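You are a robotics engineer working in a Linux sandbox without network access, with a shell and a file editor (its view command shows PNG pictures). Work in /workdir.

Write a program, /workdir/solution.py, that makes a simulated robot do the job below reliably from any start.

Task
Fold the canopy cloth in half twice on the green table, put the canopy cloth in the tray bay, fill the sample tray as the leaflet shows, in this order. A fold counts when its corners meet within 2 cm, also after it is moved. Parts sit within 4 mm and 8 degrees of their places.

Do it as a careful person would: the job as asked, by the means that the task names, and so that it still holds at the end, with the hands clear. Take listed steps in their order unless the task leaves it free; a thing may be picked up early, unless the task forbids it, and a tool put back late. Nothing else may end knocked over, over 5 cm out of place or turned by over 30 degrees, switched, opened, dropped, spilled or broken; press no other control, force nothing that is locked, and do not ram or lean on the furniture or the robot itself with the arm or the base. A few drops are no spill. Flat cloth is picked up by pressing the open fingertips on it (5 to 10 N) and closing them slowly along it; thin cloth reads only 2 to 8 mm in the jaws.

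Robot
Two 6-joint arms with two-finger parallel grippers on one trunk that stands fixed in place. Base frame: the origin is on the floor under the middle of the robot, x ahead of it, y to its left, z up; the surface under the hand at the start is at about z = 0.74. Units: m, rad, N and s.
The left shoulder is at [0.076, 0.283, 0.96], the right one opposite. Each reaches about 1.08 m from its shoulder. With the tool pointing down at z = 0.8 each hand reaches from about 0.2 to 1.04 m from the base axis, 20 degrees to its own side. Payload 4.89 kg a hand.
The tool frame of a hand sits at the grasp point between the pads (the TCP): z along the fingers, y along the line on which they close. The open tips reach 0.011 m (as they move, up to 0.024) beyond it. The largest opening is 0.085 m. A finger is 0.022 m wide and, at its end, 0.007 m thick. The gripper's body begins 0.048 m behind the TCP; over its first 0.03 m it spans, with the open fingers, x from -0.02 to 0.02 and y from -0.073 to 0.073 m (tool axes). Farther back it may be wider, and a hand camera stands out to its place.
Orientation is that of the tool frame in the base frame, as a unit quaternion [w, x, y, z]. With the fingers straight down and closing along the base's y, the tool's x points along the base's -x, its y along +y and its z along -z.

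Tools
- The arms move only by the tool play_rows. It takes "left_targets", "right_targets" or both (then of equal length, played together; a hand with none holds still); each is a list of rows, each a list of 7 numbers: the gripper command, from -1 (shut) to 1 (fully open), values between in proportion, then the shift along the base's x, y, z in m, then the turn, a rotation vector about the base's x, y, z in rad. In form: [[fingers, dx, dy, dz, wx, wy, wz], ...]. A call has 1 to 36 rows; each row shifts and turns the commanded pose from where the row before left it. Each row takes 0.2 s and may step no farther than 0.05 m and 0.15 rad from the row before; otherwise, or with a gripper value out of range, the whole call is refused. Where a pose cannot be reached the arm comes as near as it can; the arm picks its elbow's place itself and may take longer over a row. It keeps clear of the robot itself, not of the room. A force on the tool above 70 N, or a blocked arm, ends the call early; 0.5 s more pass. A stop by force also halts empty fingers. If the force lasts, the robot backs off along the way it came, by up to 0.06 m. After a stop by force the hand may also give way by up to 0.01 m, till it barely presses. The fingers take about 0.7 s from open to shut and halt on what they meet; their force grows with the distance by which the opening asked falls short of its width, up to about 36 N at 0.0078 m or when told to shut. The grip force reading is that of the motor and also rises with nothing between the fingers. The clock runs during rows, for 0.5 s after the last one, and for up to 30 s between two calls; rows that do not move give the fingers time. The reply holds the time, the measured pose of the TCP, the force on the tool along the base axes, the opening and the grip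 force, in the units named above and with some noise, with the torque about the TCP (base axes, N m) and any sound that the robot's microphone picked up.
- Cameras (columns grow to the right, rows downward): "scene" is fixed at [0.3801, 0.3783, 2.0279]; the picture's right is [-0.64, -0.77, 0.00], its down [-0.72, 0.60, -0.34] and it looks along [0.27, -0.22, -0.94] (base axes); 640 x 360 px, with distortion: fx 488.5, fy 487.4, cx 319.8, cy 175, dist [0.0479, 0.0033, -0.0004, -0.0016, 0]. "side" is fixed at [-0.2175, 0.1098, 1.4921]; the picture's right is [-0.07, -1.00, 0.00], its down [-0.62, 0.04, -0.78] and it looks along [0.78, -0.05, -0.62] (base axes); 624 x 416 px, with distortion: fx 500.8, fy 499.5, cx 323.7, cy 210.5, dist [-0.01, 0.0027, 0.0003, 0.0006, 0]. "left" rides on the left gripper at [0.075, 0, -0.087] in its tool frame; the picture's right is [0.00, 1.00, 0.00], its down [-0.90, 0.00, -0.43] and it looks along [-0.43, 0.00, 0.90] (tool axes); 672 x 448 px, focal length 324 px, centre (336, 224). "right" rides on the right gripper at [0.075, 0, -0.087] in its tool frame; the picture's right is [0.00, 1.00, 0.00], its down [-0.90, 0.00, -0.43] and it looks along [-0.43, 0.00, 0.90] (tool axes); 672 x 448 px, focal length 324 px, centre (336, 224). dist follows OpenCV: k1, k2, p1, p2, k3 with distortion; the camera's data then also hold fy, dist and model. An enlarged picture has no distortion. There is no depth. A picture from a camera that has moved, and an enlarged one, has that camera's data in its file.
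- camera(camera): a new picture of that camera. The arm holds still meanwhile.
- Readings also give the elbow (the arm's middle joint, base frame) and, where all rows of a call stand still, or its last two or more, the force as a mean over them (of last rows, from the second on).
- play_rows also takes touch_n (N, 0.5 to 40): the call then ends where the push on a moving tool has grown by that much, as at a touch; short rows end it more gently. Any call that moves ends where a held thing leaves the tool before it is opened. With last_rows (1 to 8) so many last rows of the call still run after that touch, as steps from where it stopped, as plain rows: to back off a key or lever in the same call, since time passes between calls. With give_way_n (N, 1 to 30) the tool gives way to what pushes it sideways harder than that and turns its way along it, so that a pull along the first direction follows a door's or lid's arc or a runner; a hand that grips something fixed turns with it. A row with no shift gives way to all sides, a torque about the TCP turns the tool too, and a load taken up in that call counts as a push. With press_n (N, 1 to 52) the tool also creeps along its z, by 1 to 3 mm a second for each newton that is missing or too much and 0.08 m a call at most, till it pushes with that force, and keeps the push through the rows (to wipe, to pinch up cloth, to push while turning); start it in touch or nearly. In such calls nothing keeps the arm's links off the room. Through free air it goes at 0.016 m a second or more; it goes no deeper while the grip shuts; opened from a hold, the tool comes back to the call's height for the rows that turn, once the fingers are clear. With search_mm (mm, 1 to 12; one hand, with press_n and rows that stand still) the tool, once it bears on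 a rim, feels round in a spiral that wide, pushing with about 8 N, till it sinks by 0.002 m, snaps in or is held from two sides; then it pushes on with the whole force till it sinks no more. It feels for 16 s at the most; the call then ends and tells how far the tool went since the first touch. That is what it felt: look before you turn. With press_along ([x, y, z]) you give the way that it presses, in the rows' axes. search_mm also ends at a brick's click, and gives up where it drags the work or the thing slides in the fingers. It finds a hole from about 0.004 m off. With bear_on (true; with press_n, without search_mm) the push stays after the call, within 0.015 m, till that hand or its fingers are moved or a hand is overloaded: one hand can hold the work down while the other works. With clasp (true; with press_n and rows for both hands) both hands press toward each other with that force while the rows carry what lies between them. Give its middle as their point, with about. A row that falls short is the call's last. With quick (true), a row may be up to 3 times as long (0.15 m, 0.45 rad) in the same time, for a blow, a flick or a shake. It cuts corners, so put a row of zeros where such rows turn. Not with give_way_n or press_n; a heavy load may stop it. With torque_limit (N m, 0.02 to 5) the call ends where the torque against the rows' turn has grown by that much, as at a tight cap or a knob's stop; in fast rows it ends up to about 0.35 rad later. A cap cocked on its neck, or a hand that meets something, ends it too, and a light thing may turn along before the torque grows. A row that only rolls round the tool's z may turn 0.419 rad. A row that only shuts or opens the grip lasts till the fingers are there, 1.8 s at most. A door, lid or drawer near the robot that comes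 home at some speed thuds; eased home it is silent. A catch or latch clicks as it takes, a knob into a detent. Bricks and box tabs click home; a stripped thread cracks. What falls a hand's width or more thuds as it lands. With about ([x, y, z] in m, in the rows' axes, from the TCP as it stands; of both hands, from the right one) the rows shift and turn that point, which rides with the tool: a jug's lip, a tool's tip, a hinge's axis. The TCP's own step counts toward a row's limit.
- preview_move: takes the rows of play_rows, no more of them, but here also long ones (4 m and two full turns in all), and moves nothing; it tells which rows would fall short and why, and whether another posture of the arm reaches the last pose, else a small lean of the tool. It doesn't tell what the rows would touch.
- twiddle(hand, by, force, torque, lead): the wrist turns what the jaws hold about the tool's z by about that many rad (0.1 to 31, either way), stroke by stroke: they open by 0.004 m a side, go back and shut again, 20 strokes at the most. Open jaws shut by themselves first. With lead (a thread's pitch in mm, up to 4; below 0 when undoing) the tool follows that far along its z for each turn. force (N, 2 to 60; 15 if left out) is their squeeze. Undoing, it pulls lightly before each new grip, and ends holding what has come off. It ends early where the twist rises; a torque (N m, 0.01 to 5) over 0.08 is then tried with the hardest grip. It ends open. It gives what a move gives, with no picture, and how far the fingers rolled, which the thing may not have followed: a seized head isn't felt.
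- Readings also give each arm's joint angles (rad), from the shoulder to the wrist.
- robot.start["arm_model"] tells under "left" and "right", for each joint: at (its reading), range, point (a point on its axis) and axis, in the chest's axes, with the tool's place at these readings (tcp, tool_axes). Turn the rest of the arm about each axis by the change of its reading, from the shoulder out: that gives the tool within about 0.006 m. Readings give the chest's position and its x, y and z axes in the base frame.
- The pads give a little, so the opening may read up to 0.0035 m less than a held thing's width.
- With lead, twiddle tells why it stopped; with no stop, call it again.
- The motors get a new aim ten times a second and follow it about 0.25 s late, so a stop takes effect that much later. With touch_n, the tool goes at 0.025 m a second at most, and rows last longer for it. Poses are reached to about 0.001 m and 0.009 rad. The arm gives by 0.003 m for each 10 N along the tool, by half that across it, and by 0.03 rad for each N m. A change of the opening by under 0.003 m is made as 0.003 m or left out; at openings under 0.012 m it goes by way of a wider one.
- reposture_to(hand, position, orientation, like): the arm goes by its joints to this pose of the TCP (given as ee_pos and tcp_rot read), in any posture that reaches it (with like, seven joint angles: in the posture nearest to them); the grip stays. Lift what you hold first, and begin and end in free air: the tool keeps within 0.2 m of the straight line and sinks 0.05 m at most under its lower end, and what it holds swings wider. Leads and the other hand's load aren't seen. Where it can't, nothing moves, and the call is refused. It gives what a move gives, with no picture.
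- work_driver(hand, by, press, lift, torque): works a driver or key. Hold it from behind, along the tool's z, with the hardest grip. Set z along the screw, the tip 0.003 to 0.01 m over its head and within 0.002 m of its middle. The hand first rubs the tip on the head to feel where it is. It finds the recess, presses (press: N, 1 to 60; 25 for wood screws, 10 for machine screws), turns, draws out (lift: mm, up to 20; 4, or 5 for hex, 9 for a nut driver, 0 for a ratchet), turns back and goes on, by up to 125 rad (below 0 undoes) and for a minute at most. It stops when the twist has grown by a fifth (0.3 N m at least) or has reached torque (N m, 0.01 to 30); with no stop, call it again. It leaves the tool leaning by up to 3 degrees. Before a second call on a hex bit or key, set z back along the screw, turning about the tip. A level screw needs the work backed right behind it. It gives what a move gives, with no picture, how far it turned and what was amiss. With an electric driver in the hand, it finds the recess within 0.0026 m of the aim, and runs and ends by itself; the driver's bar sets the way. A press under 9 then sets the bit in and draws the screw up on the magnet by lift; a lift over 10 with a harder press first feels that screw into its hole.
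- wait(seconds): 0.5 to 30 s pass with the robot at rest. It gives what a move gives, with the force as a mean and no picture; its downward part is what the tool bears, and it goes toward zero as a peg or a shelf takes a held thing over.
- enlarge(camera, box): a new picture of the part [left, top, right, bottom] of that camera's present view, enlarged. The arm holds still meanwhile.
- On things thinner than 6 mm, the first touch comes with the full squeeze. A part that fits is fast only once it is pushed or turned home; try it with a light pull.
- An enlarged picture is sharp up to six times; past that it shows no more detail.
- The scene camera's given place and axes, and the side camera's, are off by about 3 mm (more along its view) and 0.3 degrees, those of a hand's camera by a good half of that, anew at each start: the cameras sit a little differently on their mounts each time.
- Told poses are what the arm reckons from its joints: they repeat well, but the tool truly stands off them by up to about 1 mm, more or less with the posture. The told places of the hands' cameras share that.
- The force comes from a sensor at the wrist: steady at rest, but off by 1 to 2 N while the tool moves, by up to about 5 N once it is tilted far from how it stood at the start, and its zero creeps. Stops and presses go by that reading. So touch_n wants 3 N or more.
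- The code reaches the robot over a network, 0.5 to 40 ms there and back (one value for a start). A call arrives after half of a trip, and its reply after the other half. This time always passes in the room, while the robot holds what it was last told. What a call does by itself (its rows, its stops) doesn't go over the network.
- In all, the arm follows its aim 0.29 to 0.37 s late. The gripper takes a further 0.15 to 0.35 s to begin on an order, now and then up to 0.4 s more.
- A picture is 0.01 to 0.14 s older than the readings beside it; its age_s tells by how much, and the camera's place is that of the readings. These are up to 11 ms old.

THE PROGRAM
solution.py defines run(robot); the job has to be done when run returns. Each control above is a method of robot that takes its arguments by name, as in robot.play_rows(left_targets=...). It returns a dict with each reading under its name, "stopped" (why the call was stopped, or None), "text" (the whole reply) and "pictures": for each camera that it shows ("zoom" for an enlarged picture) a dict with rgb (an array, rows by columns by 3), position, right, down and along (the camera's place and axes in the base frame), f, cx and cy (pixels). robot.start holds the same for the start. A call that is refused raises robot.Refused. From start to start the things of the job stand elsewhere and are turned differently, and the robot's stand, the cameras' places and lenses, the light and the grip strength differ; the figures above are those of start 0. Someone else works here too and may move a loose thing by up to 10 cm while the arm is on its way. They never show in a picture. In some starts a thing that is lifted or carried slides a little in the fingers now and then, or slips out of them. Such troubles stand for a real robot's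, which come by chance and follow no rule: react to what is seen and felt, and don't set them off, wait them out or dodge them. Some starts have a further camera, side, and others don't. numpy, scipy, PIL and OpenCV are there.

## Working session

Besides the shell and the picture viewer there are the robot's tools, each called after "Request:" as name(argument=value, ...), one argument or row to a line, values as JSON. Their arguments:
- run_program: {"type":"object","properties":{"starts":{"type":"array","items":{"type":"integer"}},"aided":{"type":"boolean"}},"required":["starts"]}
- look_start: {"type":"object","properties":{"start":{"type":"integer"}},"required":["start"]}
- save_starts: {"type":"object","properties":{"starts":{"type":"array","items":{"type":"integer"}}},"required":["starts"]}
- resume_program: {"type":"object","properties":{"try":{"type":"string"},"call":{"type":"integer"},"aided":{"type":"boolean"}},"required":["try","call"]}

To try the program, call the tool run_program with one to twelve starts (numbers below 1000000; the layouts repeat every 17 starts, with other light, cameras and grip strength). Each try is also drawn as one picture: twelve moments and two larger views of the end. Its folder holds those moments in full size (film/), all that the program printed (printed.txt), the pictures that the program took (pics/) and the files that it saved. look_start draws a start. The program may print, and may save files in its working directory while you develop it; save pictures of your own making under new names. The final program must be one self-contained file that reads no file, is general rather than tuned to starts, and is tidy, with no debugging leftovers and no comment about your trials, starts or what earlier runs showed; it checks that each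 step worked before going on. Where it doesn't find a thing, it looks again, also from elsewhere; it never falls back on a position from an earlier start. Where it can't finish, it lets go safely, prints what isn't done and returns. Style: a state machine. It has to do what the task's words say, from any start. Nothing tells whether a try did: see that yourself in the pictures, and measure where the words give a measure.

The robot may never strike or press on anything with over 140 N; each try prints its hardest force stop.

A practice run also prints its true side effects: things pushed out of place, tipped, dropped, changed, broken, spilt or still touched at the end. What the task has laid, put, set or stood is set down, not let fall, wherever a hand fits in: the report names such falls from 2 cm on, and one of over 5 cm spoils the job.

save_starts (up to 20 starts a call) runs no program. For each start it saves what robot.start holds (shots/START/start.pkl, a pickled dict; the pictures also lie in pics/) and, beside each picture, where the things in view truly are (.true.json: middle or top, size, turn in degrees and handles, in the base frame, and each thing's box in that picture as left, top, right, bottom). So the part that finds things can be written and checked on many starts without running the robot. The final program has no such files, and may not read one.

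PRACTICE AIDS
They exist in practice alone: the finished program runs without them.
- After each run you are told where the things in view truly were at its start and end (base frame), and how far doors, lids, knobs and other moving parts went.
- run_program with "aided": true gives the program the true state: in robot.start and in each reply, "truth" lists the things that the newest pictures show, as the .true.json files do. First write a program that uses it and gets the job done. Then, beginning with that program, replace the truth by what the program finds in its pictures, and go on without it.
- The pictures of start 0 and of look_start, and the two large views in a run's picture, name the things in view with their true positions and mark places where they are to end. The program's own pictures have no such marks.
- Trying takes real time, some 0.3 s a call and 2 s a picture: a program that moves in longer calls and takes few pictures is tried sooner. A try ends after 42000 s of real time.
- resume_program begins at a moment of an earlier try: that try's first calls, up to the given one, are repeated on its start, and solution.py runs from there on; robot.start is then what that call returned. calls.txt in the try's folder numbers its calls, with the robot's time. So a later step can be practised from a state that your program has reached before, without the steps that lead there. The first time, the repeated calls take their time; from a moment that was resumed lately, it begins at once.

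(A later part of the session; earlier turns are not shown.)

Request:
run_program(
  starts=[930,931,932,933,934,935,936,937,938,939,940,941],
)

```text
start 930: the program ran to its end; ended at 951 s after 529 calls; force stops 0; side effects: none; picture: runs/056_start930/film.png
truly, at the start (base frame, m): canopy cloth middle [0.837, 0.172, 0.753], its own corners [[0.78, 0.297, 0.753], [0.806, 0.197, 0.741], [0.887, 0.073, 0.741], [0.869, 0.187, 0.765]], 31% lying open; green table top [0.94, 0.06, 0.74], turned -90.0 degrees; tray bay top [0.914, -0.165, 0.745], turned -90.0 degrees; red sample handle middle [0.79, -0.483, 0.779], turned -53.0 degrees; black sample handle middle [0.905, -0.315, 0.779], turned -157.0 degrees; blue sample handle middle [1.102, -0.349, 0.779], turned -49.0 degrees; yellow sample handle middle [0.97, -0.39, 0.779], turned 118.0 degrees; black sample runner middle [0.792, -0.375, 0.762], turned -39.0 degrees; white sample runner middle [0.615, -0.352, 0.762], turned 117.0 degrees; brown sample knob middle [0.929, -0.466, 0.759], turned -140.0 degrees; pink sample knob middle [0.881, -0.391, 0.759], turned 56.0 degrees; brown sample ferrule middle [0.694, -0.347, 0.767], turned 80.0 degrees; gold sample ferrule middle [0.675, -0.397, 0.767], turned -44.0 degrees; silver sample finial middle [0.851, -0.504, 0.755], turned 174.0 degrees; teal sample finial middle [0.695, -0.439, 0.755], turned 96.0 degrees; sample tray middle [0.822, -0.165, 0.752], turned -90.0 degrees
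truly, at the end (base frame, m): canopy cloth middle [0.912, -0.161, 0.749], its own corners [[0.846, -0.092, 0.753], [0.846, -0.094, 0.759], [0.846, -0.096, 0.746], [0.845, -0.098, 0.748]], 25% lying open; green table top [0.94, 0.06, 0.74], turned -90.0 degrees; tray bay top [0.913, -0.165, 0.745], turned -90.0 degrees; red sample handle middle [0.797, -0.09, 0.784], turned -179.0 degrees; black sample handle middle [0.798, -0.14, 0.784], turned -179.0 degrees; blue sample handle middle [0.798, -0.189, 0.784], turned 180.0 degrees; yellow sample handle middle [0.797, -0.24, 0.784], turned 180.0 degrees; black sample runner middle [0.738, -0.091, 0.767], turned -45.0 degrees; white sample runner middle [0.738, -0.239, 0.767], turned 135.0 degrees; brown sample knob middle [0.739, -0.14, 0.764], turned -97.0 degrees; pink sample knob middle [0.739, -0.191, 0.764], turned 84.0 degrees; brown sample ferrule middle [0.68, -0.09, 0.772], turned 134.0 degrees; gold sample ferrule middle [0.679, -0.24, 0.772], turned -14.0 degrees; silver sample finial middle [0.679, -0.14, 0.76], turned -124.0 degrees; teal sample finial middle [0.679, -0.19, 0.76], turned 113.0 degrees
0.31 s 0.33 P2 0.44 s 0.41 s 0.40 P2 0.81 s 0.63 P2 0.88/14,3,10,5 e0 0.88/13,3,11,5 e2 0.88/14,3,9,5 r0 0.87/12,3,12,5 r2 0.87/12,3,10,5 b0 0.87/7,3,10,5 c 0.87/8,3,8,6 o0 0.88/8,3,9,5 o2 0.88/8,3,4,6 P2 0.97/7,3,3,4 e0 0.96/6,3,3,5 SQ17 1.00/6,3,3,4 SQ8 1.00/4,3,3,4 h3=2.6(0) fold_once 0.51 B2.8,5.0 e 0.50 fold_again 0.27 pat_packet 0.27 B2.4 e 0.27 stow 0.27 B4.6 survey .pS|.pS|.pA.pS|.pS|.pS|.pS|.pS|.pS|.pS|.pS|.pS|.pS| finish
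All steps are done.

start 931: the program ran to its end; ended at 1824 s after 927 calls; force stops 0; side effects: none; picture: runs/056_start931/film.png
truly, at the start (base frame, m): canopy cloth middle [0.786, 0.164, 0.755], its own corners [[0.693, 0.246, 0.75], [0.749, 0.184, 0.741], [0.86, 0.074, 0.741], [0.874, 0.23, 0.741]], 30% lying open; green table top [0.94, 0.11, 0.74], turned -90.0 degrees; tray bay top [0.914, -0.115, 0.745], turned -90.0 degrees; red sample handle middle [1.101, -0.28, 0.779], turned 7.0 degrees; black sample handle middle [0.761, -0.376, 0.779], turned -84.0 degrees; blue sample handle middle [0.839, -0.284, 0.779], turned -156.0 degrees; yellow sample handle middle [0.946, -0.316, 0.779], turned 156.0 degrees; black sample runner middle [0.92, -0.416, 0.762], turned 129.0 degrees; white sample runner middle [0.64, -0.269, 0.762], turned 38.0 degrees; brown sample knob middle [0.647, -0.419, 0.759], turned 22.0 degrees; pink sample knob middle [1.031, -0.316, 0.759], turned 139.0 degrees; brown sample ferrule middle [0.866, -0.45, 0.767], turned -27.0 degrees; gold sample ferrule middle [0.767, -0.454, 0.767], turned 173.0 degrees; silver sample finial middle [0.703, -0.287, 0.755], turned 145.0 degrees; teal sample finial middle [0.848, -0.367, 0.755], turned 15.0 degrees
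truly, at the end (base frame, m): canopy cloth middle [0.908, -0.094, 0.749], its own corners [[0.832, -0.041, 0.753], [0.838, -0.03, 0.751], [0.836, -0.03, 0.753], [0.838, -0.032, 0.747]], 25% lying open; green table top [0.94, 0.11, 0.74], turned -90.0 degrees; tray bay top [0.912, -0.089, 0.745], turned -86.0 degrees; red sample handle middle [0.792, -0.023, 0.784], turned -174.0 degrees; black sample handle middle [0.795, -0.072, 0.784], turned -175.0 degrees; blue sample handle middle [0.799, -0.123, 0.784], turned -175.0 degrees; yellow sample handle middle [0.803, -0.172, 0.784], turned -176.0 degrees; black sample runner middle [0.734, -0.027, 0.767], turned 137.0 degrees; white sample runner middle [0.745, -0.177, 0.767], turned 49.0 degrees; brown sample knob middle [0.737, -0.077, 0.764], turned 57.0 degrees; pink sample knob middle [0.74, -0.129, 0.764], turned 168.0 degrees; brown sample ferrule middle [0.673, -0.032, 0.772], turned 19.0 degrees; gold sample ferrule middle [0.684, -0.182, 0.772], turned -159.0 degrees; silver sample finial middle [0.676, -0.082, 0.76], turned -165.0 degrees; teal sample finial middle [0.68, -0.133, 0.76], turned 40.0 degrees
0.30 s 0.44 s 0.48 P2 0.65 s 0.51 P2 0.75 s 0.75 s 0.64 P2 0.84/3,51,44,3 s 0.66 P2 0.95/12,5,7,4 e0 0.98/12,4,4,4 r0 0.98/11,5,3,4 c 0.97/11,6,3,4 b0 0.97/11,6,3,4 o0 0.97/11,5,3,4 FLIP 0.62 P2 1.00/2,2,4,15 e3 1.00/3,3,4,11 r3 1.00/3,3,4,5 SQ-12 1.01/2,3,4,5 h3=11.7(0) h1=3.4(0) fold_once 0.51 B3.4,3.9 e 0.51 fold_again 0.27 pat_packet 0.27 B7.4 undo_fold P1 0.37 s 0.41 s 0.41 P2 0.39 s 0.41 P2 0.49 s 0.48 P2 0.39 s 0.39 P2 0.59 s 0.55 P2 0.97/10,6,10,4 e0 0.97/5,5,10,4 e2 0.97/5,5,8,3 o2 0.97/5,6,8,3 SQ7 0.99/4,6,8,2 h3=6.6(0) h1=5.8(0) FLIP 0.62 P2 0.98/3,8,3,5 e1 0.97/2,10,4,4 r1 0.97/2,7,4,4 o1 0.97/3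,7,4,4 SQ-20 0.99/2,6,3,4 SQ-6 0.99/2,6,3,4 h3=4.2(0) fold_once 0.51 B3.2,5.4 e 0.51 fold_again 0.26 pat_packet 0.26 B3.3 e 0.26 stow 0.27 pat_in_bay 0.27 B5.2 survey .pA.? survey EpS|.pS|.pS|.pS|.pS|.pS|.pS|.pS|.pS|.pS|.pS|.pS| finish
All steps are done.

start 932: the program ran to its end; ended at 1000 s after 564 calls; force stops 0; side effects: none; picture: runs/056_start932/film.png
truly, at the start (base frame, m): canopy cloth middle [0.855, 0.323, 0.757], its own corners [[0.837, 0.448, 0.749], [0.862, 0.363, 0.741], [0.87, 0.272, 0.74], [0.867, 0.35, 0.76]], 27% lying open; green table top [0.919, 0.156, 0.74], turned -135.0 degrees; tray bay top [0.742, 0.015, 0.745], turned -135.0 degrees; red sample handle middle [0.693, -0.318, 0.779], turned -78.0 degrees; black sample handle middle [0.533, -0.115, 0.779], turned 53.0 degrees; blue sample handle middle [0.562, -0.016, 0.779], turned 55.0 degrees; yellow sample handle middle [0.758, -0.183, 0.779], turned -113.0 degrees; black sample runner middle [0.356, -0.057, 0.762], turned -93.0 degrees; white sample runner middle [0.473, 0.028, 0.762], turned -132.0 degrees; brown sample knob middle [0.565, -0.179, 0.759], turned 141.0 degrees; pink sample knob middle [0.453, -0.035, 0.759], turned 64.0 degrees; brown sample ferrule middle [0.75, -0.262, 0.767], turned 175.0 degrees; gold sample ferrule middle [0.354, 0.02, 0.767], turned -73.0 degrees; silver sample finial middle [0.663, -0.162, 0.755], turned -125.0 degrees; teal sample finial middle [0.427, 0.073, 0.755], turned -88.0 degrees; sample tray middle [0.677, 0.08, 0.752], turned -135.0 degrees
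truly, at the end (base frame, m): canopy cloth middle [0.746, 0.026, 0.749], its own corners [[0.746, 0.123, 0.75], [0.751, 0.121, 0.756], [0.743, 0.122, 0.749], [0.742, 0.12, 0.75]], 26% lying open; green table top [0.919, 0.156, 0.74], turned -135.0 degrees; tray bay top [0.741, 0.028, 0.745], turned -136.0 degrees; red sample handle middle [0.715, 0.162, 0.784], turned 134.0 degrees; black sample handle middle [0.679, 0.127, 0.784], turned 134.0 degrees; blue sample handle middle [0.643, 0.092, 0.784], turned 133.0 degrees; yellow sample handle middle [0.606, 0.058, 0.784], turned 134.0 degrees; black sample runner middle [0.673, 0.205, 0.767], turned -136.0 degrees; white sample runner middle [0.566, 0.099, 0.767], turned -134.0 degrees; brown sample knob middle [0.638, 0.17, 0.764], turned 140.0 degrees; pink sample knob middle [0.601, 0.134, 0.764], turned 56.0 degrees; brown sample ferrule middle [0.632, 0.248, 0.772], turned 166.0 degrees; gold sample ferrule middle [0.523, 0.143, 0.772], turned -67.0 degrees; silver sample finial middle [0.595, 0.213, 0.76], turned -57.0 degrees; teal sample finial middle [0.56, 0.178, 0.76], turned -79.0 degrees
0.26 s 0.31 P2 0.49 s 0.45 P2 0.84/5,4,10,67 s 0.63 s 0.52 P2 0.53 s 0.52 P2 0.97/3,3,6,6 SQ-10 0.99/2,2,6,4 h3=10.0(0) h1=9.0(0) FLIP 0.63 P2 0.99/4,3,9,2 e2 1.00/4,2,4,2 h3=5.3(0) fold_once 0.52 B2.7,1.5 e 0.51 fold_again 0.27 pat_packet 0.27 B2.5 e 0.27 stow 0.27 pat_in_bay 0.27 B5.3 survey .pS|.pS|.pS|.pS|.pSEpAEpS|.pS|.pS|.pS|.pS|.pS|.pS|.pS| finish
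All steps are done.

start 933: the program ran to its end; ended at 1159 s after 690 calls; force stops 0; side effects: none; picture: runs/056_start933/film.png
truly, at the start (base frame, m): canopy cloth middle [0.837, 0.354, 0.76], its own corners [[0.84, 0.465, 0.755], [0.86, 0.366, 0.741], [0.891, 0.291, 0.744], [0.873, 0.397, 0.771]], 17% lying open; green table top [0.919, 0.156, 0.74], turned -135.0 degrees; tray bay top [0.742, 0.015, 0.745], turned -135.0 degrees; red sample handle middle [0.562, -0.26, 0.779], turned -8.0 degrees; black sample handle middle [0.729, -0.251, 0.779], turned 138.0 degrees; blue sample handle middle [0.509, -0.033, 0.779], turned 98.0 degrees; yellow sample handle middle [0.821, -0.337, 0.779], turned -158.0 degrees; black sample runner middle [0.402, -0.025, 0.762], turned -162.0 degrees; white sample runner middle [0.469, 0.029, 0.762], turned 113.0 degrees; brown sample knob middle [0.42, 0.082, 0.759], turned 86.0 degrees; pink sample knob middle [0.696, -0.186, 0.759], turned 170.0 degrees; brown sample ferrule middle [0.562, -0.128, 0.767], turned 15.0 degrees; gold sample ferrule middle [0.428, -0.067, 0.767], turned -150.0 degrees; silver sample finial middle [0.371, -0.068, 0.755], turned 48.0 degrees; teal sample finial middle [0.636, -0.136, 0.755], turned 127.0 degrees; leaflet middle [0.958, -0.067, 0.873], turned -135.0 degrees
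truly, at the end (base frame, m): canopy cloth middle [0.742, 0.021, 0.749], its own corners [[0.731, 0.111, 0.749], [0.744, 0.116, 0.747], [0.743, 0.117, 0.749], [0.739, 0.116, 0.746]], 26% lying open; green table top [0.919, 0.156, 0.74], turned -135.0 degrees; tray bay top [0.739, 0.019, 0.745], turned -135.0 degrees; red sample handle middle [0.71, 0.154, 0.784], turned 137.0 degrees; black sample handle middle [0.675, 0.118, 0.784], turned 135.0 degrees; blue sample handle middle [0.639, 0.083, 0.784], turned 136.0 degrees; yellow sample handle middle [0.603, 0.046, 0.784], turned 137.0 degrees; black sample runner middle [0.667, 0.195, 0.767], turned 178.0 degrees; white sample runner middle [0.562, 0.087, 0.767], turned 134.0 degrees; brown sample knob middle [0.632, 0.159, 0.764], turned 98.0 degrees; pink sample knob middle [0.598, 0.124, 0.764], turned -147.0 degrees; brown sample ferrule middle [0.625, 0.237, 0.772], turned 74.0 degrees; gold sample ferrule middle [0.519, 0.13, 0.772], turned -143.0 degrees; silver sample finial middle [0.59, 0.2, 0.76], turned 77.0 degrees; teal sample finial middle [0.555, 0.166, 0.76], turned 149.0 degrees; sample tray middle [0.673, 0.083, 0.752], turned -135.0 degrees
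0.17 P2 0.43 s 0.43 P2 0.69 s 0.65 P2 0.96/4,7,9,4 e1 0.96/4,7,6,4 o1 0.96/3,6,6,4 SQ-22 0.99/3,5,4,4 SQ-8 0.98/3,6,4,4 h3=3.5(0) fold_once 0.51 B2.7,6.5 e 0.50 fold_again 0.26 pat_packet 0.26 B3.7 e 0.26 stow 0.27 pat_in_bay 0.27 B4.1 survey .p!? survey EpAEpAEpS|.p!? survey EpSA.pS|.p!? survey EpAEpAEpS|.pS|.pS|.pS|.pS|.pS|.pS|.pS|.p!? survey EpS|.pS| finish
All steps are done.

start 934: the program ran to its end; ended at 1303 s after 695 calls; force stops 0; side effects: none; picture: runs/056_start934/film.png
truly, at the start (base frame, m): canopy cloth middle [0.856, 0.357, 0.768], its own corners [[0.902, 0.456, 0.741], [0.872, 0.356, 0.741], [0.859, 0.284, 0.758], [0.848, 0.375, 0.768]], 18% lying open; green table top [0.919, 0.156, 0.74], turned -135.0 degrees; tray bay top [0.742, 0.015, 0.745], turned -135.0 degrees; red sample handle middle [0.714, -0.298, 0.779], turned -30.0 degrees; black sample handle middle [0.761, -0.237, 0.779], turned -44.0 degrees; blue sample handle middle [0.596, -0.11, 0.779], turned 130.0 degrees; yellow sample handle middle [0.494, -0.04, 0.779], turned 11.0 degrees; black sample runner middle [0.446, -0.111, 0.762], turned 22.0 degrees; white sample runner middle [0.437, 0.074, 0.762], turned 102.0 degrees; brown sample knob middle [0.382, -0.059, 0.759], turned -112.0 degrees; pink sample knob middle [0.678, -0.223, 0.759], turned -121.0 degrees; brown sample ferrule middle [0.529, 0.011, 0.767], turned 102.0 degrees; gold sample ferrule middle [0.491, -0.136, 0.767], turned -121.0 degrees; silver sample finial middle [0.661, -0.154, 0.755], turned 119.0 degrees; teal sample finial middle [0.548, -0.22, 0.755], turned -91.0 degrees; sample tray middle [0.677, 0.08, 0.752], turned -135.0 degrees
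truly, at the end (base frame, m): canopy cloth middle [0.742, 0.026, 0.749], its own corners [[0.745, 0.119, 0.75], [0.737, 0.121, 0.751], [0.735, 0.122, 0.746], [0.735, 0.122, 0.747]], 26% lying open; green table top [0.919, 0.156, 0.74], turned -135.0 degrees; tray bay top [0.737, 0.026, 0.745], turned -134.0 degrees; red sample handle middle [0.705, 0.16, 0.784], turned 137.0 degrees; black sample handle middle [0.672, 0.124, 0.784], turned 136.0 degrees; blue sample handle middle [0.638, 0.088, 0.784], turned 136.0 degrees; yellow sample handle middle [0.602, 0.051, 0.784], turned 135.0 degrees; black sample runner middle [0.668, 0.192, 0.765], turned 44.0 degrees; white sample runner middle [0.561, 0.092, 0.767], turned 91.0 degrees; brown sample knob middle [0.63, 0.164, 0.764], turned -83.0 degrees; pink sample knob middle [0.594, 0.128, 0.764], turned -79.0 degrees; brown sample ferrule middle [0.62, 0.242, 0.772], turned -29.0 degrees; gold sample ferrule middle [0.517, 0.134, 0.772], turned -100.0 degrees; silver sample finial middle [0.586, 0.206, 0.76], turned -167.0 degrees; teal sample finial middle [0.551, 0.17, 0.76], turned -63.0 degrees; sample tray middle [0.671, 0.089, 0.752], turned -134.0 degrees
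0.17 s 0.21 s 0.23 miss 0.22 P1 0.36 s 0.38 miss 0.36 P2 0.61 s 0.56 P2 0.42 s 0.40 P2 0.83 s 0.63 P2 0.98/15,5,10,5 e0 0.97/7,6,9,6 e2 0.99/7,6,4,5 o0 0.98/5,6,3,6 SQ16 0.99/4,5,3,5 h3=inf(0) h1=8.7(0) FLIP 0.64 P2 0.98/3,1,10,11 e2 1.00/3,1,2,12 e3 1.00/3,1,3,11 r3 1.00/3,1,2,12 b3 1.00/3,0,3,12 o3 1.00/3,1,4,11 FLIP 0.64 P2 0.99/12,3,14,4 e0 0.99/12,3,9,4 e2 1.00/13,3,3,4 r0 1.00/12,3,4,4 b0 0.99/10,3,4,5 c 0.99/13,3,4,4 o0 0.99/11,2,4,4 SQ8 1.01/11,3,4,4 h3=2.4(0) fold_once 0.51 B1.9,1.6 e 0.50 fold_again 0.26 pat_packet 0.27 B3.6 e 0.26 stow 0.27 pat_in_bay 0.27 B5.3 survey .pS|.pS|.pS|.pS|.pSE|.pS|.pS|.pS|.pS|.pS|.pS|.pS| finish
All steps are done.

start 935: the program ran to its end; ended at 1370 s after 722 calls; force stops 0; side effects: none; picture: runs/056_start935/film.png
truly, at the start (base frame, m): canopy cloth middle [0.931, 0.224, 0.753], its own corners [[0.91, 0.359, 0.752], [0.917, 0.258, 0.741], [0.978, 0.168, 0.741], [1.018, 0.222, 0.75]], 32% lying open; green table top [0.919, 0.156, 0.74], turned -135.0 degrees; tray bay top [0.742, 0.015, 0.745], turned -135.0 degrees; red sample handle middle [0.691, -0.185, 0.779], turned -102.0 degrees; black sample handle middle [0.507, -0.157, 0.779], turned 111.0 degrees; blue sample handle middle [0.427, -0.041, 0.779], turned 53.0 degrees; yellow sample handle middle [0.56, -0.097, 0.779], turned -43.0 degrees; black sample runner middle [0.375, 0.048, 0.762], turned 74.0 degrees; white sample runner middle [0.483, 0.016, 0.762], turned 166.0 degrees; brown sample knob middle [0.313, -0.018, 0.759], turned 105.0 degrees; pink sample knob middle [0.65, -0.121, 0.759], turned -32.0 degrees; brown sample ferrule middle [0.441, 0.044, 0.767], turned 25.0 degrees; gold sample ferrule middle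 [0.764, -0.296, 0.767], turned -16.0 degrees; silver sample finial middle [0.507, -0.034, 0.755], turned 59.0 degrees; teal sample finial middle [0.649, -0.273, 0.755], turned 65.0 degrees; sample tray middle [0.677, 0.08, 0.752], turned -135.0 degrees
truly, at the end (base frame, m): canopy cloth middle [0.745, 0.018, 0.749], its own corners [[0.748, 0.113, 0.748], [0.744, 0.113, 0.749], [0.739, 0.114, 0.747], [0.738, 0.113, 0.748]], 26% lying open; green table top [0.919, 0.156, 0.74], turned -135.0 degrees; tray bay top [0.741, 0.015, 0.745], turned -135.0 degrees; red sample handle middle [0.713, 0.15, 0.784], turned 134.0 degrees; black sample handle middle [0.677, 0.114, 0.784], turned 135.0 degrees; blue sample handle middle [0.642, 0.078, 0.784], turned 136.0 degrees; yellow sample handle middle [0.608, 0.043, 0.784], turned 133.0 degrees; black sample runner middle [0.671, 0.192, 0.767], turned 90.0 degrees; white sample runner middle [0.566, 0.085, 0.767], turned 179.0 degrees; brown sample knob middle [0.636, 0.156, 0.764], turned 126.0 degrees; pink sample knob middle [0.599, 0.12, 0.764], turned -3.0 degrees; brown sample ferrule middle [0.629, 0.234, 0.772], turned 62.0 degrees; gold sample ferrule middle [0.522, 0.127, 0.772], turned 23.0 degrees; silver sample finial middle [0.593, 0.198, 0.76], turned 111.0 degrees; teal sample finial middle [0.558, 0.163, 0.76], turned 103.0 degrees; sample tray middle [0.676, 0.08, 0.752], turned -135.0 degrees
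0.32 s 0.37 P2 0.79 s 0.64 s 0.69 P2 0.33 s 0.32 s 0.32 P1 0.30 s 0.32 P2 0.79 s 0.54 s 0.56 P2 0.97/2,2,16,2 e2 0.98/2,2,13,1 r2 0.98/3,2,9,1 o2 0.98/2,2,10,2 FLIP 0.63 P2 1.00/3,6,3,4 h3=3.1(0) fold_once 0.51 B2.4,6.7 e 0.50 fold_again 0.26 pat_packet 0.26 B8.2 undo_fold miss 0.29 s 0.29 P2 0.40 s 0.40 P2 0.98/8,2,8,4 e0 0.97/5,2,8,5 e2 0.98/6,1,3,4 SQ19 0.99/6,1,3,4 SQ5 1.00/6,2,3,4 h3=2.7(0) fold_once 0.51 B4.9,1.7 e 0.50 fold_again 0.26 pat_packet 0.26 B5.1 e 0.26 stow 0.27 pat_in_bay 0.27 B6.4 survey .p!? survey EpS|.pS|.pS|.pS|.pS|.pS|.pS|.pS|.pS|.pS|.pS|.pS| finish
All steps are done.

start 936: the program ran to its end; ended at 904 s after 539 calls; force stops 0; side effects: none; picture: runs/056_start936/film.png
truly, at the start (base frame, m): canopy cloth middle [0.894, 0.279, 0.75], its own corners [[0.94, 0.423, 0.741], [0.911, 0.308, 0.741], [0.862, 0.171, 0.741], [0.956, 0.26, 0.741]], 37% lying open; green table top [0.919, 0.156, 0.74], turned -135.0 degrees; tray bay top [0.742, 0.015, 0.745], turned -135.0 degrees; red sample handle middle [0.708, -0.326, 0.779], turned 13.0 degrees; black sample handle middle [0.495, -0.184, 0.779], turned 140.0 degrees; blue sample handle middle [0.667, -0.123, 0.779], turned 35.0 degrees; yellow sample handle middle [0.576, -0.25, 0.779], turned 110.0 degrees; black sample runner middle [0.432, 0.114, 0.762], turned 174.0 degrees; white sample runner middle [0.371, -0.073, 0.762], turned -55.0 degrees; brown sample knob middle [0.557, -0.134, 0.759], turned -137.0 degrees; pink sample knob middle [0.467, 0.048, 0.759], turned -140.0 degrees; brown sample ferrule middle [0.621, -0.095, 0.767], turned -1.0 degrees; gold sample ferrule middle [0.402, 0.034, 0.767], turned 88.0 degrees; silver sample finial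 middle [0.547, 0.011, 0.755], turned 144.0 degrees; teal sample finial middle [0.522, -0.085, 0.755], turned -75.0 degrees; sample tray middle [0.677, 0.08, 0.752], turned -135.0 degrees
truly, at the end (base frame, m): canopy cloth middle [0.737, 0.021, 0.748], its own corners [[0.737, 0.118, 0.746], [0.738, 0.115, 0.755], [0.734, 0.117, 0.749], [0.737, 0.113, 0.747]], 26% lying open; green table top [0.919, 0.156, 0.74], turned -135.0 degrees; tray bay top [0.74, 0.02, 0.745], turned -135.0 degrees; red sample handle middle [0.712, 0.154, 0.784], turned 134.0 degrees; black sample handle middle [0.677, 0.12, 0.784], turned 135.0 degrees; blue sample handle middle [0.641, 0.083, 0.784], turned 135.0 degrees; yellow sample handle middle [0.606, 0.05, 0.784], turned 135.0 degrees; black sample runner middle [0.672, 0.196, 0.767], turned -177.0 degrees; white sample runner middle [0.565, 0.091, 0.767], turned -46.0 degrees; brown sample knob middle [0.637, 0.161, 0.764], turned -92.0 degrees; pink sample knob middle [0.599, 0.127, 0.764], turned -126.0 degrees; brown sample ferrule middle [0.629, 0.24, 0.772], turned -118.0 degrees; gold sample ferrule middle [0.522, 0.134, 0.772], turned 81.0 degrees; silver sample finial middle [0.594, 0.204, 0.76], turned -111.0 degrees; teal sample finial middle [0.558, 0.169, 0.76], turned -54.0 degrees; sample tray middle [0.675, 0.085, 0.752], turned -135.0 degrees
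0.37 P2 0.63 s 0.59 s 0.58 P2 0.77 s 0.66 P2 1.02/2,4,4,2 h3=4.3(0) fold_once 0.52 B4.2,1.5 e 0.52 fold_again 0.26 pat_packet 0.26 B3.2 e 0.26 stow 0.27 B2.7 survey .p!? survey EpSA.pS|.pS|.pS|.pS|.pS|.pS|.pS|.pS|.pS|.pS|.p!? survey EpAEpAEpS|.pS| finish
All steps are done.

start 937: the program ran to its end; ended at 2101 s after 1075 calls; force stops 0; side effects: none; picture: runs/056_start937/film.png
truly, at the start (base frame, m): canopy cloth middle [0.812, 0.187, 0.758], its own corners [[0.752, 0.297, 0.741], [0.803, 0.202, 0.741], [0.852, 0.159, 0.744], [0.78, 0.227, 0.777]], 22% lying open; green table top [0.94, 0.11, 0.74], turned -90.0 degrees; tray bay top [0.914, -0.115, 0.745], turned -90.0 degrees; red sample handle middle [0.966, -0.292, 0.779], turned 33.0 degrees; black sample handle middle [1.07, -0.321, 0.779], turned 177.0 degrees; blue sample handle middle [0.992, -0.394, 0.779], turned 81.0 degrees; yellow sample handle middle [0.712, -0.413, 0.779], turned 16.0 degrees; black sample runner middle [0.806, -0.362, 0.762], turned 131.0 degrees; white sample runner middle [0.638, -0.364, 0.762], turned -137.0 degrees; brown sample knob middle [0.685, -0.294, 0.759], turned -52.0 degrees; pink sample knob middle [0.755, -0.285, 0.759], turned 39.0 degrees; brown sample ferrule middle [0.883, -0.44, 0.767], turned 124.0 degrees; gold sample ferrule middle [0.872, -0.396, 0.767], turned -61.0 degrees; silver sample finial middle [0.906, -0.305, 0.755], turned 160.0 degrees; teal sample finial middle [0.809, -0.267, 0.755], turned 100.0 degrees; sample tray middle [0.822, -0.115, 0.752], turned -90.0 degrees
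truly, at the end (base frame, m): canopy cloth middle [0.907, -0.105, 0.749], its own corners [[0.837, -0.04, 0.746], [0.841, -0.041, 0.747], [0.837, -0.036, 0.757], [0.847, -0.032, 0.758]], 27% lying open; green table top [0.94, 0.11, 0.74], turned -90.0 degrees; tray bay top [0.903, -0.113, 0.745], turned -91.0 degrees; red sample handle middle [0.79, -0.035, 0.784], turned 180.0 degrees; black sample handle middle [0.788, -0.085, 0.784], turned 179.0 degrees; blue sample handle middle [0.788, -0.136, 0.784], turned -179.0 degrees; yellow sample handle middle [0.786, -0.184, 0.784], turned 178.0 degrees; black sample runner middle [0.73, -0.033, 0.767], turned 177.0 degrees; white sample runner middle [0.727, -0.183, 0.767], turned -94.0 degrees; brown sample knob middle [0.728, -0.084, 0.764], turned -14.0 degrees; pink sample knob middle [0.727, -0.133, 0.764], turned 67.0 degrees; brown sample ferrule middle [0.67, -0.032, 0.772], turned 147.0 degrees; gold sample ferrule middle [0.667, -0.182, 0.772], turned -32.0 degrees; silver sample finial middle [0.669, -0.082, 0.76], turned -147.0 degrees; teal sample finial middle [0.668, -0.132, 0.76], turned 111.0 degrees
0.22 P2 0.55 s 0.54 P2 0.89/12,2,5,13 e0 0.89/13,2,8,13 e2 0.90/13,2,10,13 e3 0.90/3,11,14,5 e1 0.93/3,9,14,4 r1 0.94/2,9,12,4 r2 0.94/2,8,12,4 b2 0.94/3,9,7,3 o1 0.95/2,9,7,4 o2 0.95/2,8,6,3 SQ10 0.98/2,9,6,3 SQ5 0.98/1,7,6,2 h3=2.4(0) fold_once 0.50 B2.0,3.7 e 0.50 fold_again 0.27 pat_packet 0.27 B2.9 e 0.27 stow 0.26 pat_in_bay 0.26 B4.9 undo_fold P1 0.38 s 0.41 s 0.42 P2 0.59 s 0.55 P2 0.95/3,16,3,16 e1 0.95/4,9,3,15 e3 0.95/3,9,3,16 r1 0.96/3,8,3,15 r3 0.97/3,7,3,5 o1 0.97/3,9,3,5 h3=4.6(0) h1=3.4(0) fold_once 0.51 B2.5,6.0 e 0.50 fold_again 0.29 0.29 s 0.32 s 0.32 P2 0.22 P2 0.37 s 0.34 s 0.35 P2 0.33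 s 0.34 P2 0.30 s 0.31 P2 0.92/14,4,17,10 e0 0.92/7,4,17,13 e2 0.94/7,4,9,11 e3 0.94/7,4,9,11 r2 0.93/8,4,13,11 r3 0.93/7,4,13,12 b2 0.95/8,4,9,11 b3 0.96/7,4,10,4 o0 0.97/5,4,10,4 o2 0.97/6,4,7,4 SQ-11 0.98/5,4,4,4 h3=11.4(0) h1=8.7(0) FLIP 0.62 P2 0.98/8,4,5,3 e0 0.98/3,5,5,3 h3=3.7(0) fold_once 0.51 B4.8,4.3 e 0.51 fold_again 0.27 pat_packet 0.28 B5.5 e 0.27 stow 0.28 pat_in_bay 0.28 B6.0 survey .pS|.pA.pSA.pS|.pS|.pSA.pS|.pS|.pS|.pS|.pS|.pS|.pS|.pS|.pS| finish
All steps are done.

start 938: the program ran to its end; ended at 2151 s after 1065 calls; force stops 0; side effects: none; picture: runs/056_start938/film.png
truly, at the start (base frame, m): canopy cloth middle [0.868, 0.273, 0.752], its own corners [[0.827, 0.409, 0.743], [0.867, 0.327, 0.741], [0.903, 0.246, 0.741], [0.921, 0.265, 0.761]], 36% lying open; green table top [0.919, 0.156, 0.74], turned -135.0 degrees; tray bay top [0.742, 0.015, 0.745], turned -135.0 degrees; red sample handle middle [0.436, -0.109, 0.779], turned -149.0 degrees; black sample handle middle [0.537, -0.058, 0.779], turned 105.0 degrees; blue sample handle middle [0.568, -0.255, 0.779], turned -21.0 degrees; yellow sample handle middle [0.533, -0.187, 0.779], turned 52.0 degrees; black sample runner middle [0.779, -0.248, 0.762], turned -97.0 degrees; white sample runner middle [0.529, 0.018, 0.762], turned -133.0 degrees; brown sample knob middle [0.472, -0.025, 0.759], turned -128.0 degrees; pink sample knob middle [0.382, 0.075, 0.759], turned -99.0 degrees; brown sample ferrule middle [0.618, -0.184, 0.767], turned 167.0 degrees; gold sample ferrule middle [0.712, -0.276, 0.767], turned -55.0 degrees; silver sample finial middle [0.639, -0.102, 0.755], turned 86.0 degrees; teal sample finial middle [0.36, 0.016, 0.755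], turned -103.0 degrees; sample tray middle [0.677, 0.08, 0.752], turned -135.0 degrees
truly, at the end (base frame, m): canopy cloth middle [0.745, 0.016, 0.749], its own corners [[0.742, 0.111, 0.756], [0.748, 0.109, 0.753], [0.735, 0.111, 0.746], [0.739, 0.108, 0.754]], 26% lying open; green table top [0.919, 0.156, 0.74], turned -135.0 degrees; tray bay top [0.742, 0.015, 0.745], turned -135.0 degrees; red sample handle middle [0.713, 0.15, 0.784], turned 136.0 degrees; black sample handle middle [0.677, 0.114, 0.784], turned 134.0 degrees; blue sample handle middle [0.642, 0.078, 0.784], turned 135.0 degrees; yellow sample handle middle [0.608, 0.043, 0.784], turned 134.0 degrees; black sample runner middle [0.672, 0.19, 0.767], turned -45.0 degrees; white sample runner middle [0.567, 0.085, 0.767], turned -133.0 degrees; brown sample knob middle [0.636, 0.155, 0.764], turned -94.0 degrees; pink sample knob middle [0.601, 0.121, 0.764], turned -91.0 degrees; brown sample ferrule middle [0.629, 0.233, 0.772], turned 59.0 degrees; gold sample ferrule middle [0.524, 0.128, 0.772], turned -21.0 degrees; silver sample finial middle [0.594, 0.197, 0.76], turned 136.0 degrees; teal sample finial middle [0.558, 0.162, 0.76], turned -112.0 degrees; sample tray middle [0.677, 0.08, 0.752], turned -135.0 degrees
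0.36 s 0.38 P2 0.46 s 0.45 s 0.45 P1 0.54 s 0.58 P2 0.53 s 0.53 P1 0.43 s 0.47 P2 0.75 s 0.68 P2 0.99/2,1,10,5 e2 1.00/2,1,4,5 h3=2.5(0) fold_once 0.53 0.53 s 0.53 miss 0.51 P2 0.56 s 0.57 P2 0.58 s 0.69 s 0.58 P2 0.97/5,11,17,4 e1 0.97/5,2,16,4 e2 0.97/5,2,8,4 o2 0.98/5,2,5,4 SQ-8 0.99/4,2,4,4 h3=9.3(0) h1=6.2(0) FLIP 0.63 P2 0.99/7,3,8,5 e0 0.99/4,3,7,5 e2 1.00/4,3,3,5 h3=2.2(0) fold_once 0.52 B3.6,12.2 undo_fold P1 0.41 s 0.39 s 0.39 P2 0.56 s 0.53 P2 0.85/15,4,14,66 s 0.74 P2 0.96/5,16,28,6 e1 0.96/5,7,28,7 e2 0.97/4,7,26,5 r2 0.97/4,7,29,6 b2 0.98/4,6,22,6 o2 0.98/4,7,18,6 o1 0.98/4,4,18,6 FLIP 0.62 P2 0.96/5,14,27,4 e1 0.96/5,8,27,4 e2 1.00/4,7,15,5 r2 1.01/4,7,15,3 c 0.99/5,9,15,3 r1 1.00/5,7,15,3 b2 1.00/5,7,16,3 o1 1.00/5,7,16,3 o2 1.00/4,6,16,3 FLIP 0.63 P2 1.00/4,14,5,4 e1 1.00/4,14,4,4 r1 1.00/4,14,4,4 b1 1.00/4,12,4,4 o1 1.00/4,11,4,4 SQ7 1.01/4,11,5,3 h3=4.5(0) fold_once 0.51 B4.5,4.8 e 0.50 fold_again 0.26 pat_packet 0.27 B4.1 e 0.27 stow 0.27 pat_in_bay 0.27 B6.4 survey .pS|.pS|.pS|.pS|.pS|.pS|.pS|.pS|.pS|.pS|.pS|.pS| finish
All steps are done.

start 939: the program ran to its end; ended at 1859 s after 933 calls; force stops 0; side effects: none; picture: runs/056_start939/film.png
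truly, at the start (base frame, m): canopy cloth middle [0.858, 0.254, 0.755], its own corners [[0.74, 0.301, 0.741], [0.836, 0.264, 0.741], [0.899, 0.257, 0.741], [0.844, 0.281, 0.77]], 27% lying open; green table top [0.94, 0.16, 0.74], turned -90.0 degrees; tray bay top [0.914, -0.065, 0.745], turned -90.0 degrees; red sample handle middle [0.857, -0.322, 0.779], turned -37.0 degrees; black sample handle middle [1.063, -0.156, 0.779], turned 148.0 degrees; blue sample handle middle [0.742, -0.381, 0.779], turned 125.0 degrees; yellow sample handle middle [0.929, -0.381, 0.779], turned -118.0 degrees; black sample runner middle [0.982, -0.218, 0.762], turned 32.0 degrees; white sample runner middle [0.78, -0.314, 0.762], turned -169.0 degrees; brown sample knob middle [0.716, -0.231, 0.759], turned -177.0 degrees; pink sample knob middle [0.665, -0.332, 0.759], turned 16.0 degrees; brown sample ferrule middle [1.042, -0.289, 0.767], turned -124.0 degrees; gold sample ferrule middle [0.769, -0.25, 0.767], turned 169.0 degrees; silver sample finial middle [0.663, -0.227, 0.755], turned 139.0 degrees; teal sample finial middle [0.928, -0.304, 0.755], turned -151.0 degrees; sample tray middle [0.822, -0.065, 0.752], turned -90.0 degrees
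truly, at the end (base frame, m): canopy cloth middle [0.912, -0.062, 0.749], its own corners [[0.843, 0.006, 0.754], [0.847, 0.007, 0.755], [0.84, 0.0, 0.75], [0.841, 0.001, 0.753]], 27% lying open; green table top [0.94, 0.16, 0.74], turned -90.0 degrees; tray bay top [0.914, -0.065, 0.745], turned -90.0 degrees; red sample handle middle [0.799, 0.01, 0.784], turned -179.0 degrees; black sample handle middle [0.798, -0.041, 0.784], turned -179.0 degrees; blue sample handle middle [0.798, -0.09, 0.784], turned -180.0 degrees; yellow sample handle middle [0.798, -0.14, 0.784], turned -180.0 degrees; black sample runner middle [0.739, 0.01, 0.767], turned 92.0 degrees; white sample runner middle [0.739, -0.14, 0.767], turned 179.0 degrees; brown sample knob middle [0.74, -0.039, 0.764], turned -141.0 degrees; pink sample knob middle [0.739, -0.091, 0.764], turned 53.0 degrees; brown sample ferrule middle [0.68, 0.01, 0.772], turned 138.0 degrees; gold sample ferrule middle [0.68, -0.141, 0.772], turned -174.0 degrees; silver sample finial middle [0.68, -0.04, 0.76], turned -171.0 degrees; teal sample finial middle [0.679, -0.091, 0.76], turned -119.0 degrees
0.28 s 0.29 P2 0.43 s 0.41 P2 0.78 s 0.66 s 0.66 P2 0.80 s 0.69 s 0.67 P2 0.49 s 0.47 s 0.47 P2 0.86/8,19,15,32 e0 0.87/4,18,14,32 e1 0.88/4,11,14,32 e2 0.89/4,11,4,32 e3 0.90/4,10,5,33 r1 0.94/3,5,4,33 r3 0.95/4,5,4,32 b3 0.94/4,5,4,36 o3 0.95/3,5,3,36 FLIP 0.90/4,6,4,35 FLIP 0.62 P2 1.00/9,4,5,2 e0 1.00/3,4,5,2 SQ-7 1.00/3,4,5,2 h3=3.8(0) fold_once 0.51 B3.0,4.3 e 0.51 fold_again 0.27 pat_packet 0.27 B2.7 e 0.27 stow 0.25 pat_in_bay 0.25 undo_fold P1 0.33 s 0.34 P2 0.38 s 0.38 P2 0.85/22,13,4,61 P2 0.94/22,11,3,11 e0 0.96/14,11,4,8 e1 0.95/15,10,4,6 r0 0.96/8,10,3,7 e3 0.96/9,10,4,4 r1 0.96/9,10,4,5 c 0.94/9,10,4,5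 b1 0.94/9,5,4,5 o0 0.95/9,5,4,5 s 0.69 s 0.70 P2 0.99/2,8,4,3 e1 1.00/2,9,4,3 r1 1.01/2,8,4,2 o1 1.00/2,8,4,2 SQ9 1.01/2,8,4,2 h3=4.2(0) fold_once 0.51 B1.8,5.0 e 0.50 fold_again 0.27 pat_packet 0.27 B3.0 e 0.27 stow 0.28 pat_in_bay 0.28 B5.0 survey .pS|.pA.pS|.pS|.pS|.pS|.pS|.pS|.pS|.pS|.pS|.pS|.pS| finish
All steps are done.

start 940: the program ran to its end; ended at 1366 s after 706 calls; force stops 0; side effects: none; picture: runs/056_start940/film.png
truly, at the start (base frame, m): canopy cloth middle [0.959, 0.318, 0.757], its own corners [[0.966, 0.44, 0.755], [0.948, 0.347, 0.74], [0.988, 0.199, 0.741], [1.022, 0.279, 0.741]], 25% lying open; green table top [0.919, 0.226, 0.74], turned -135.0 degrees; tray bay top [0.742, 0.086, 0.745], turned -135.0 degrees; red sample handle middle [0.66, -0.118, 0.779], turned -19.0 degrees; black sample handle middle [0.615, -0.228, 0.779], turned -118.0 degrees; blue sample handle middle [0.512, -0.061, 0.779], turned 170.0 degrees; yellow sample handle middle [0.813, -0.202, 0.779], turned 166.0 degrees; black sample runner middle [0.685, -0.054, 0.762], turned -63.0 degrees; white sample runner middle [0.337, 0.037, 0.762], turned 76.0 degrees; brown sample knob middle [0.436, 0.164, 0.759], turned 157.0 degrees; pink sample knob middle [0.475, 0.019, 0.759], turned -177.0 degrees; brown sample ferrule middle [0.77, -0.122, 0.767], turned 119.0 degrees; gold sample ferrule middle [0.62, -0.052, 0.767], turned 113.0 degrees; silver sample finial middle [0.557, 0.025, 0.755], turned -83.0 degrees; teal sample finial middle [0.543, 0.08, 0.755], turned -37.0 degrees; sample tray middle [0.677, 0.151, 0.752], turned -135.0 degrees
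truly, at the end (base frame, m): canopy cloth middle [0.742, 0.089, 0.749], its own corners [[0.747, 0.184, 0.751], [0.742, 0.185, 0.751], [0.735, 0.184, 0.746], [0.736, 0.183, 0.747]], 26% lying open; green table top [0.919, 0.226, 0.74], turned -135.0 degrees; tray bay top [0.742, 0.086, 0.745], turned -135.0 degrees; red sample handle middle [0.713, 0.221, 0.784], turned 135.0 degrees; black sample handle middle [0.678, 0.186, 0.784], turned 134.0 degrees; blue sample handle middle [0.642, 0.15, 0.784], turned 136.0 degrees; yellow sample handle middle [0.607, 0.115, 0.784], turned 134.0 degrees; black sample runner middle [0.671, 0.263, 0.767], turned -90.0 degrees; white sample runner middle [0.565, 0.156, 0.767], turned 46.0 degrees; brown sample knob middle [0.635, 0.226, 0.764], turned -179.0 degrees; pink sample knob middle [0.6, 0.191, 0.764], turned -159.0 degrees; brown sample ferrule middle [0.63, 0.304, 0.772], turned 167.0 degrees; gold sample ferrule middle [0.523, 0.199, 0.772], turned 146.0 degrees; silver sample finial middle [0.594, 0.269, 0.76], turned -37.0 degrees; teal sample finial middle [0.558, 0.233, 0.76], turned -22.0 degrees
0.25 s 0.27 P2 0.57 s 0.50 P2 0.32 s 0.33 P2 0.67 s 0.58 s 0.57 P2 0.74 s 0.62 P1 0.28 s 0.29 P2 0.33 s 0.31 P2 0.81 s 0.58 s 0.60 P2 0.96/2,1,18,9 e2 0.98/2,2,4,9 e3 0.98/2,2,2,13 r3 0.97/2,2,2,10 b3 0.98/2,2,2,11 o3 0.98/2,2,2,9 SQ-10 0.98/2,2,2,9 SQ-13 0.98/2,2,2,9 SQ-13 0.98/2,2,2,9 h3=6.4(0) h1=4.9(0) FLIP 0.62 P2 1.00/8,2,3,3 e0 1.00/7,2,2,3 o0 1.00/9,2,2,2 SQ12 0.99/8,2,2,3 h3=2.8(0) fold_once 0.51 B2.3,4.0 e 0.49 fold_again 0.26 pat_packet 0.27 B3.4 e 0.27 stow 0.27 pat_in_bay 0.27 B6.4 survey .pS|.p!? survey EpS|.pS|.pS|.pS|.pS|.pS|.pS|.pS|.pS|.pS|.pS| finish
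All steps are done.

start 941: the program ran to its end; ended at 1232 s after 702 calls; force stops 0; side effects: none; picture: runs/056_start941/film.png
truly, at the start (base frame, m): canopy cloth middle [0.784, 0.128, 0.756], its own corners [[0.689, 0.229, 0.755], [0.759, 0.154, 0.741], [0.863, 0.103, 0.741], [0.861, 0.182, 0.741]], 30% lying open; green table top [0.94, 0.06, 0.74], turned -90.0 degrees; tray bay top [0.914, -0.165, 0.745], turned -90.0 degrees; red sample handle middle [0.823, -0.316, 0.779], turned 77.0 degrees; black sample handle middle [0.977, -0.372, 0.779], turned 117.0 degrees; blue sample handle middle [1.109, -0.384, 0.779], turned 71.0 degrees; yellow sample handle middle [0.832, -0.481, 0.779], turned 143.0 degrees; black sample runner middle [0.872, -0.379, 0.762], turned -173.0 degrees; white sample runner middle [0.626, -0.341, 0.762], turned 176.0 degrees; brown sample knob middle [0.725, -0.351, 0.759], turned 71.0 degrees; pink sample knob middle [1.009, -0.441, 0.759], turned 51.0 degrees; brown sample ferrule middle [0.643, -0.446, 0.767], turned 158.0 degrees; gold sample ferrule middle [0.762, -0.453, 0.767], turned -124.0 degrees; silver sample finial middle [0.788, -0.394, 0.755], turned 73.0 degrees; teal sample finial middle [1.04, -0.328, 0.755], turned -17.0 degrees; sample tray middle [0.822, -0.165, 0.752], turned -90.0 degrees
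truly, at the end (base frame, m): canopy cloth middle [0.912, -0.159, 0.754], its own corners [[0.843, -0.134, 0.746], [0.855, -0.09, 0.75], [0.848, -0.091, 0.753], [0.849, -0.092, 0.748]], 23% lying open; green table top [0.94, 0.06, 0.74], turned -90.0 degrees; tray bay top [0.914, -0.166, 0.745], turned -90.0 degrees; red sample handle middle [0.797, -0.091, 0.784], turned 180.0 degrees; black sample handle middle [0.798, -0.141, 0.784], turned 179.0 degrees; blue sample handle middle [0.798, -0.191, 0.784], turned -180.0 degrees; yellow sample handle middle [0.799, -0.241, 0.784], turned -180.0 degrees; black sample runner middle [0.74, -0.09, 0.767], turned -132.0 degrees; white sample runner middle [0.74, -0.241, 0.767], turned -178.0 degrees; brown sample knob middle [0.739, -0.141, 0.764], turned 71.0 degrees; pink sample knob middle [0.738, -0.19, 0.764], turned 46.0 degrees; brown sample ferrule middle [0.68, -0.091, 0.772], turned 150.0 degrees; gold sample ferrule middle [0.679, -0.24, 0.772], turned -99.0 degrees; silver sample finial middle [0.68, -0.14, 0.76], turned 118.0 degrees; teal sample finial middle [0.68, -0.191, 0.76], turned -42.0 degrees
0.29 s 0.32 s 0.37 P2 0.72 s 0.64 s 0.57 P2 0.85/0,8,12,4 e1 0.87/0,2,14,3 e2 0.87/0,3,14,3 r2 0.87/0,2,15,4 b2 0.87/0,2,14,3 o2 0.87/0,2,14,3 FLIP 0.55 P2 0.86/38,11,5,37 e0 0.89/23,11,4,38 e1 0.86/24,13,6,38 e3 0.95/7,11,8,8 e2 0.98/7,9,2,8 r1 0.97/7,13,2,7 b1 0.98/7,8,2,7 o0 1.00/1,7,1,6 o1 1.00/2,6,1,7 o3 1.00/1,8,1,2 SQ-6 1.02/1,7,1,2 c 1.00/1,7,2,2 SQ-7 1.02/1,7,1,2 h3=6.2(0) h1=9.2(0) FLIP 0.63 P2 0.98/3,4,9,5 e2 0.98/3,4,8,5 o2 0.98/2,4,9,5 SQ7 1.00/3,4,9,5 h3=2.5(0) fold_once 0.51 B4.7,8.0 e 0.51 fold_again 0.26 pat_packet 0.26 B3.9 e 0.26 stow 0.24 pat_in_bay 0.24 B6.0 survey .pS|.pS|.pA.pS|.pS|.pS|.pS|.pS|.pS|.pS|.pS|.pS|.pA.pS|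 finish
All steps are done.
```

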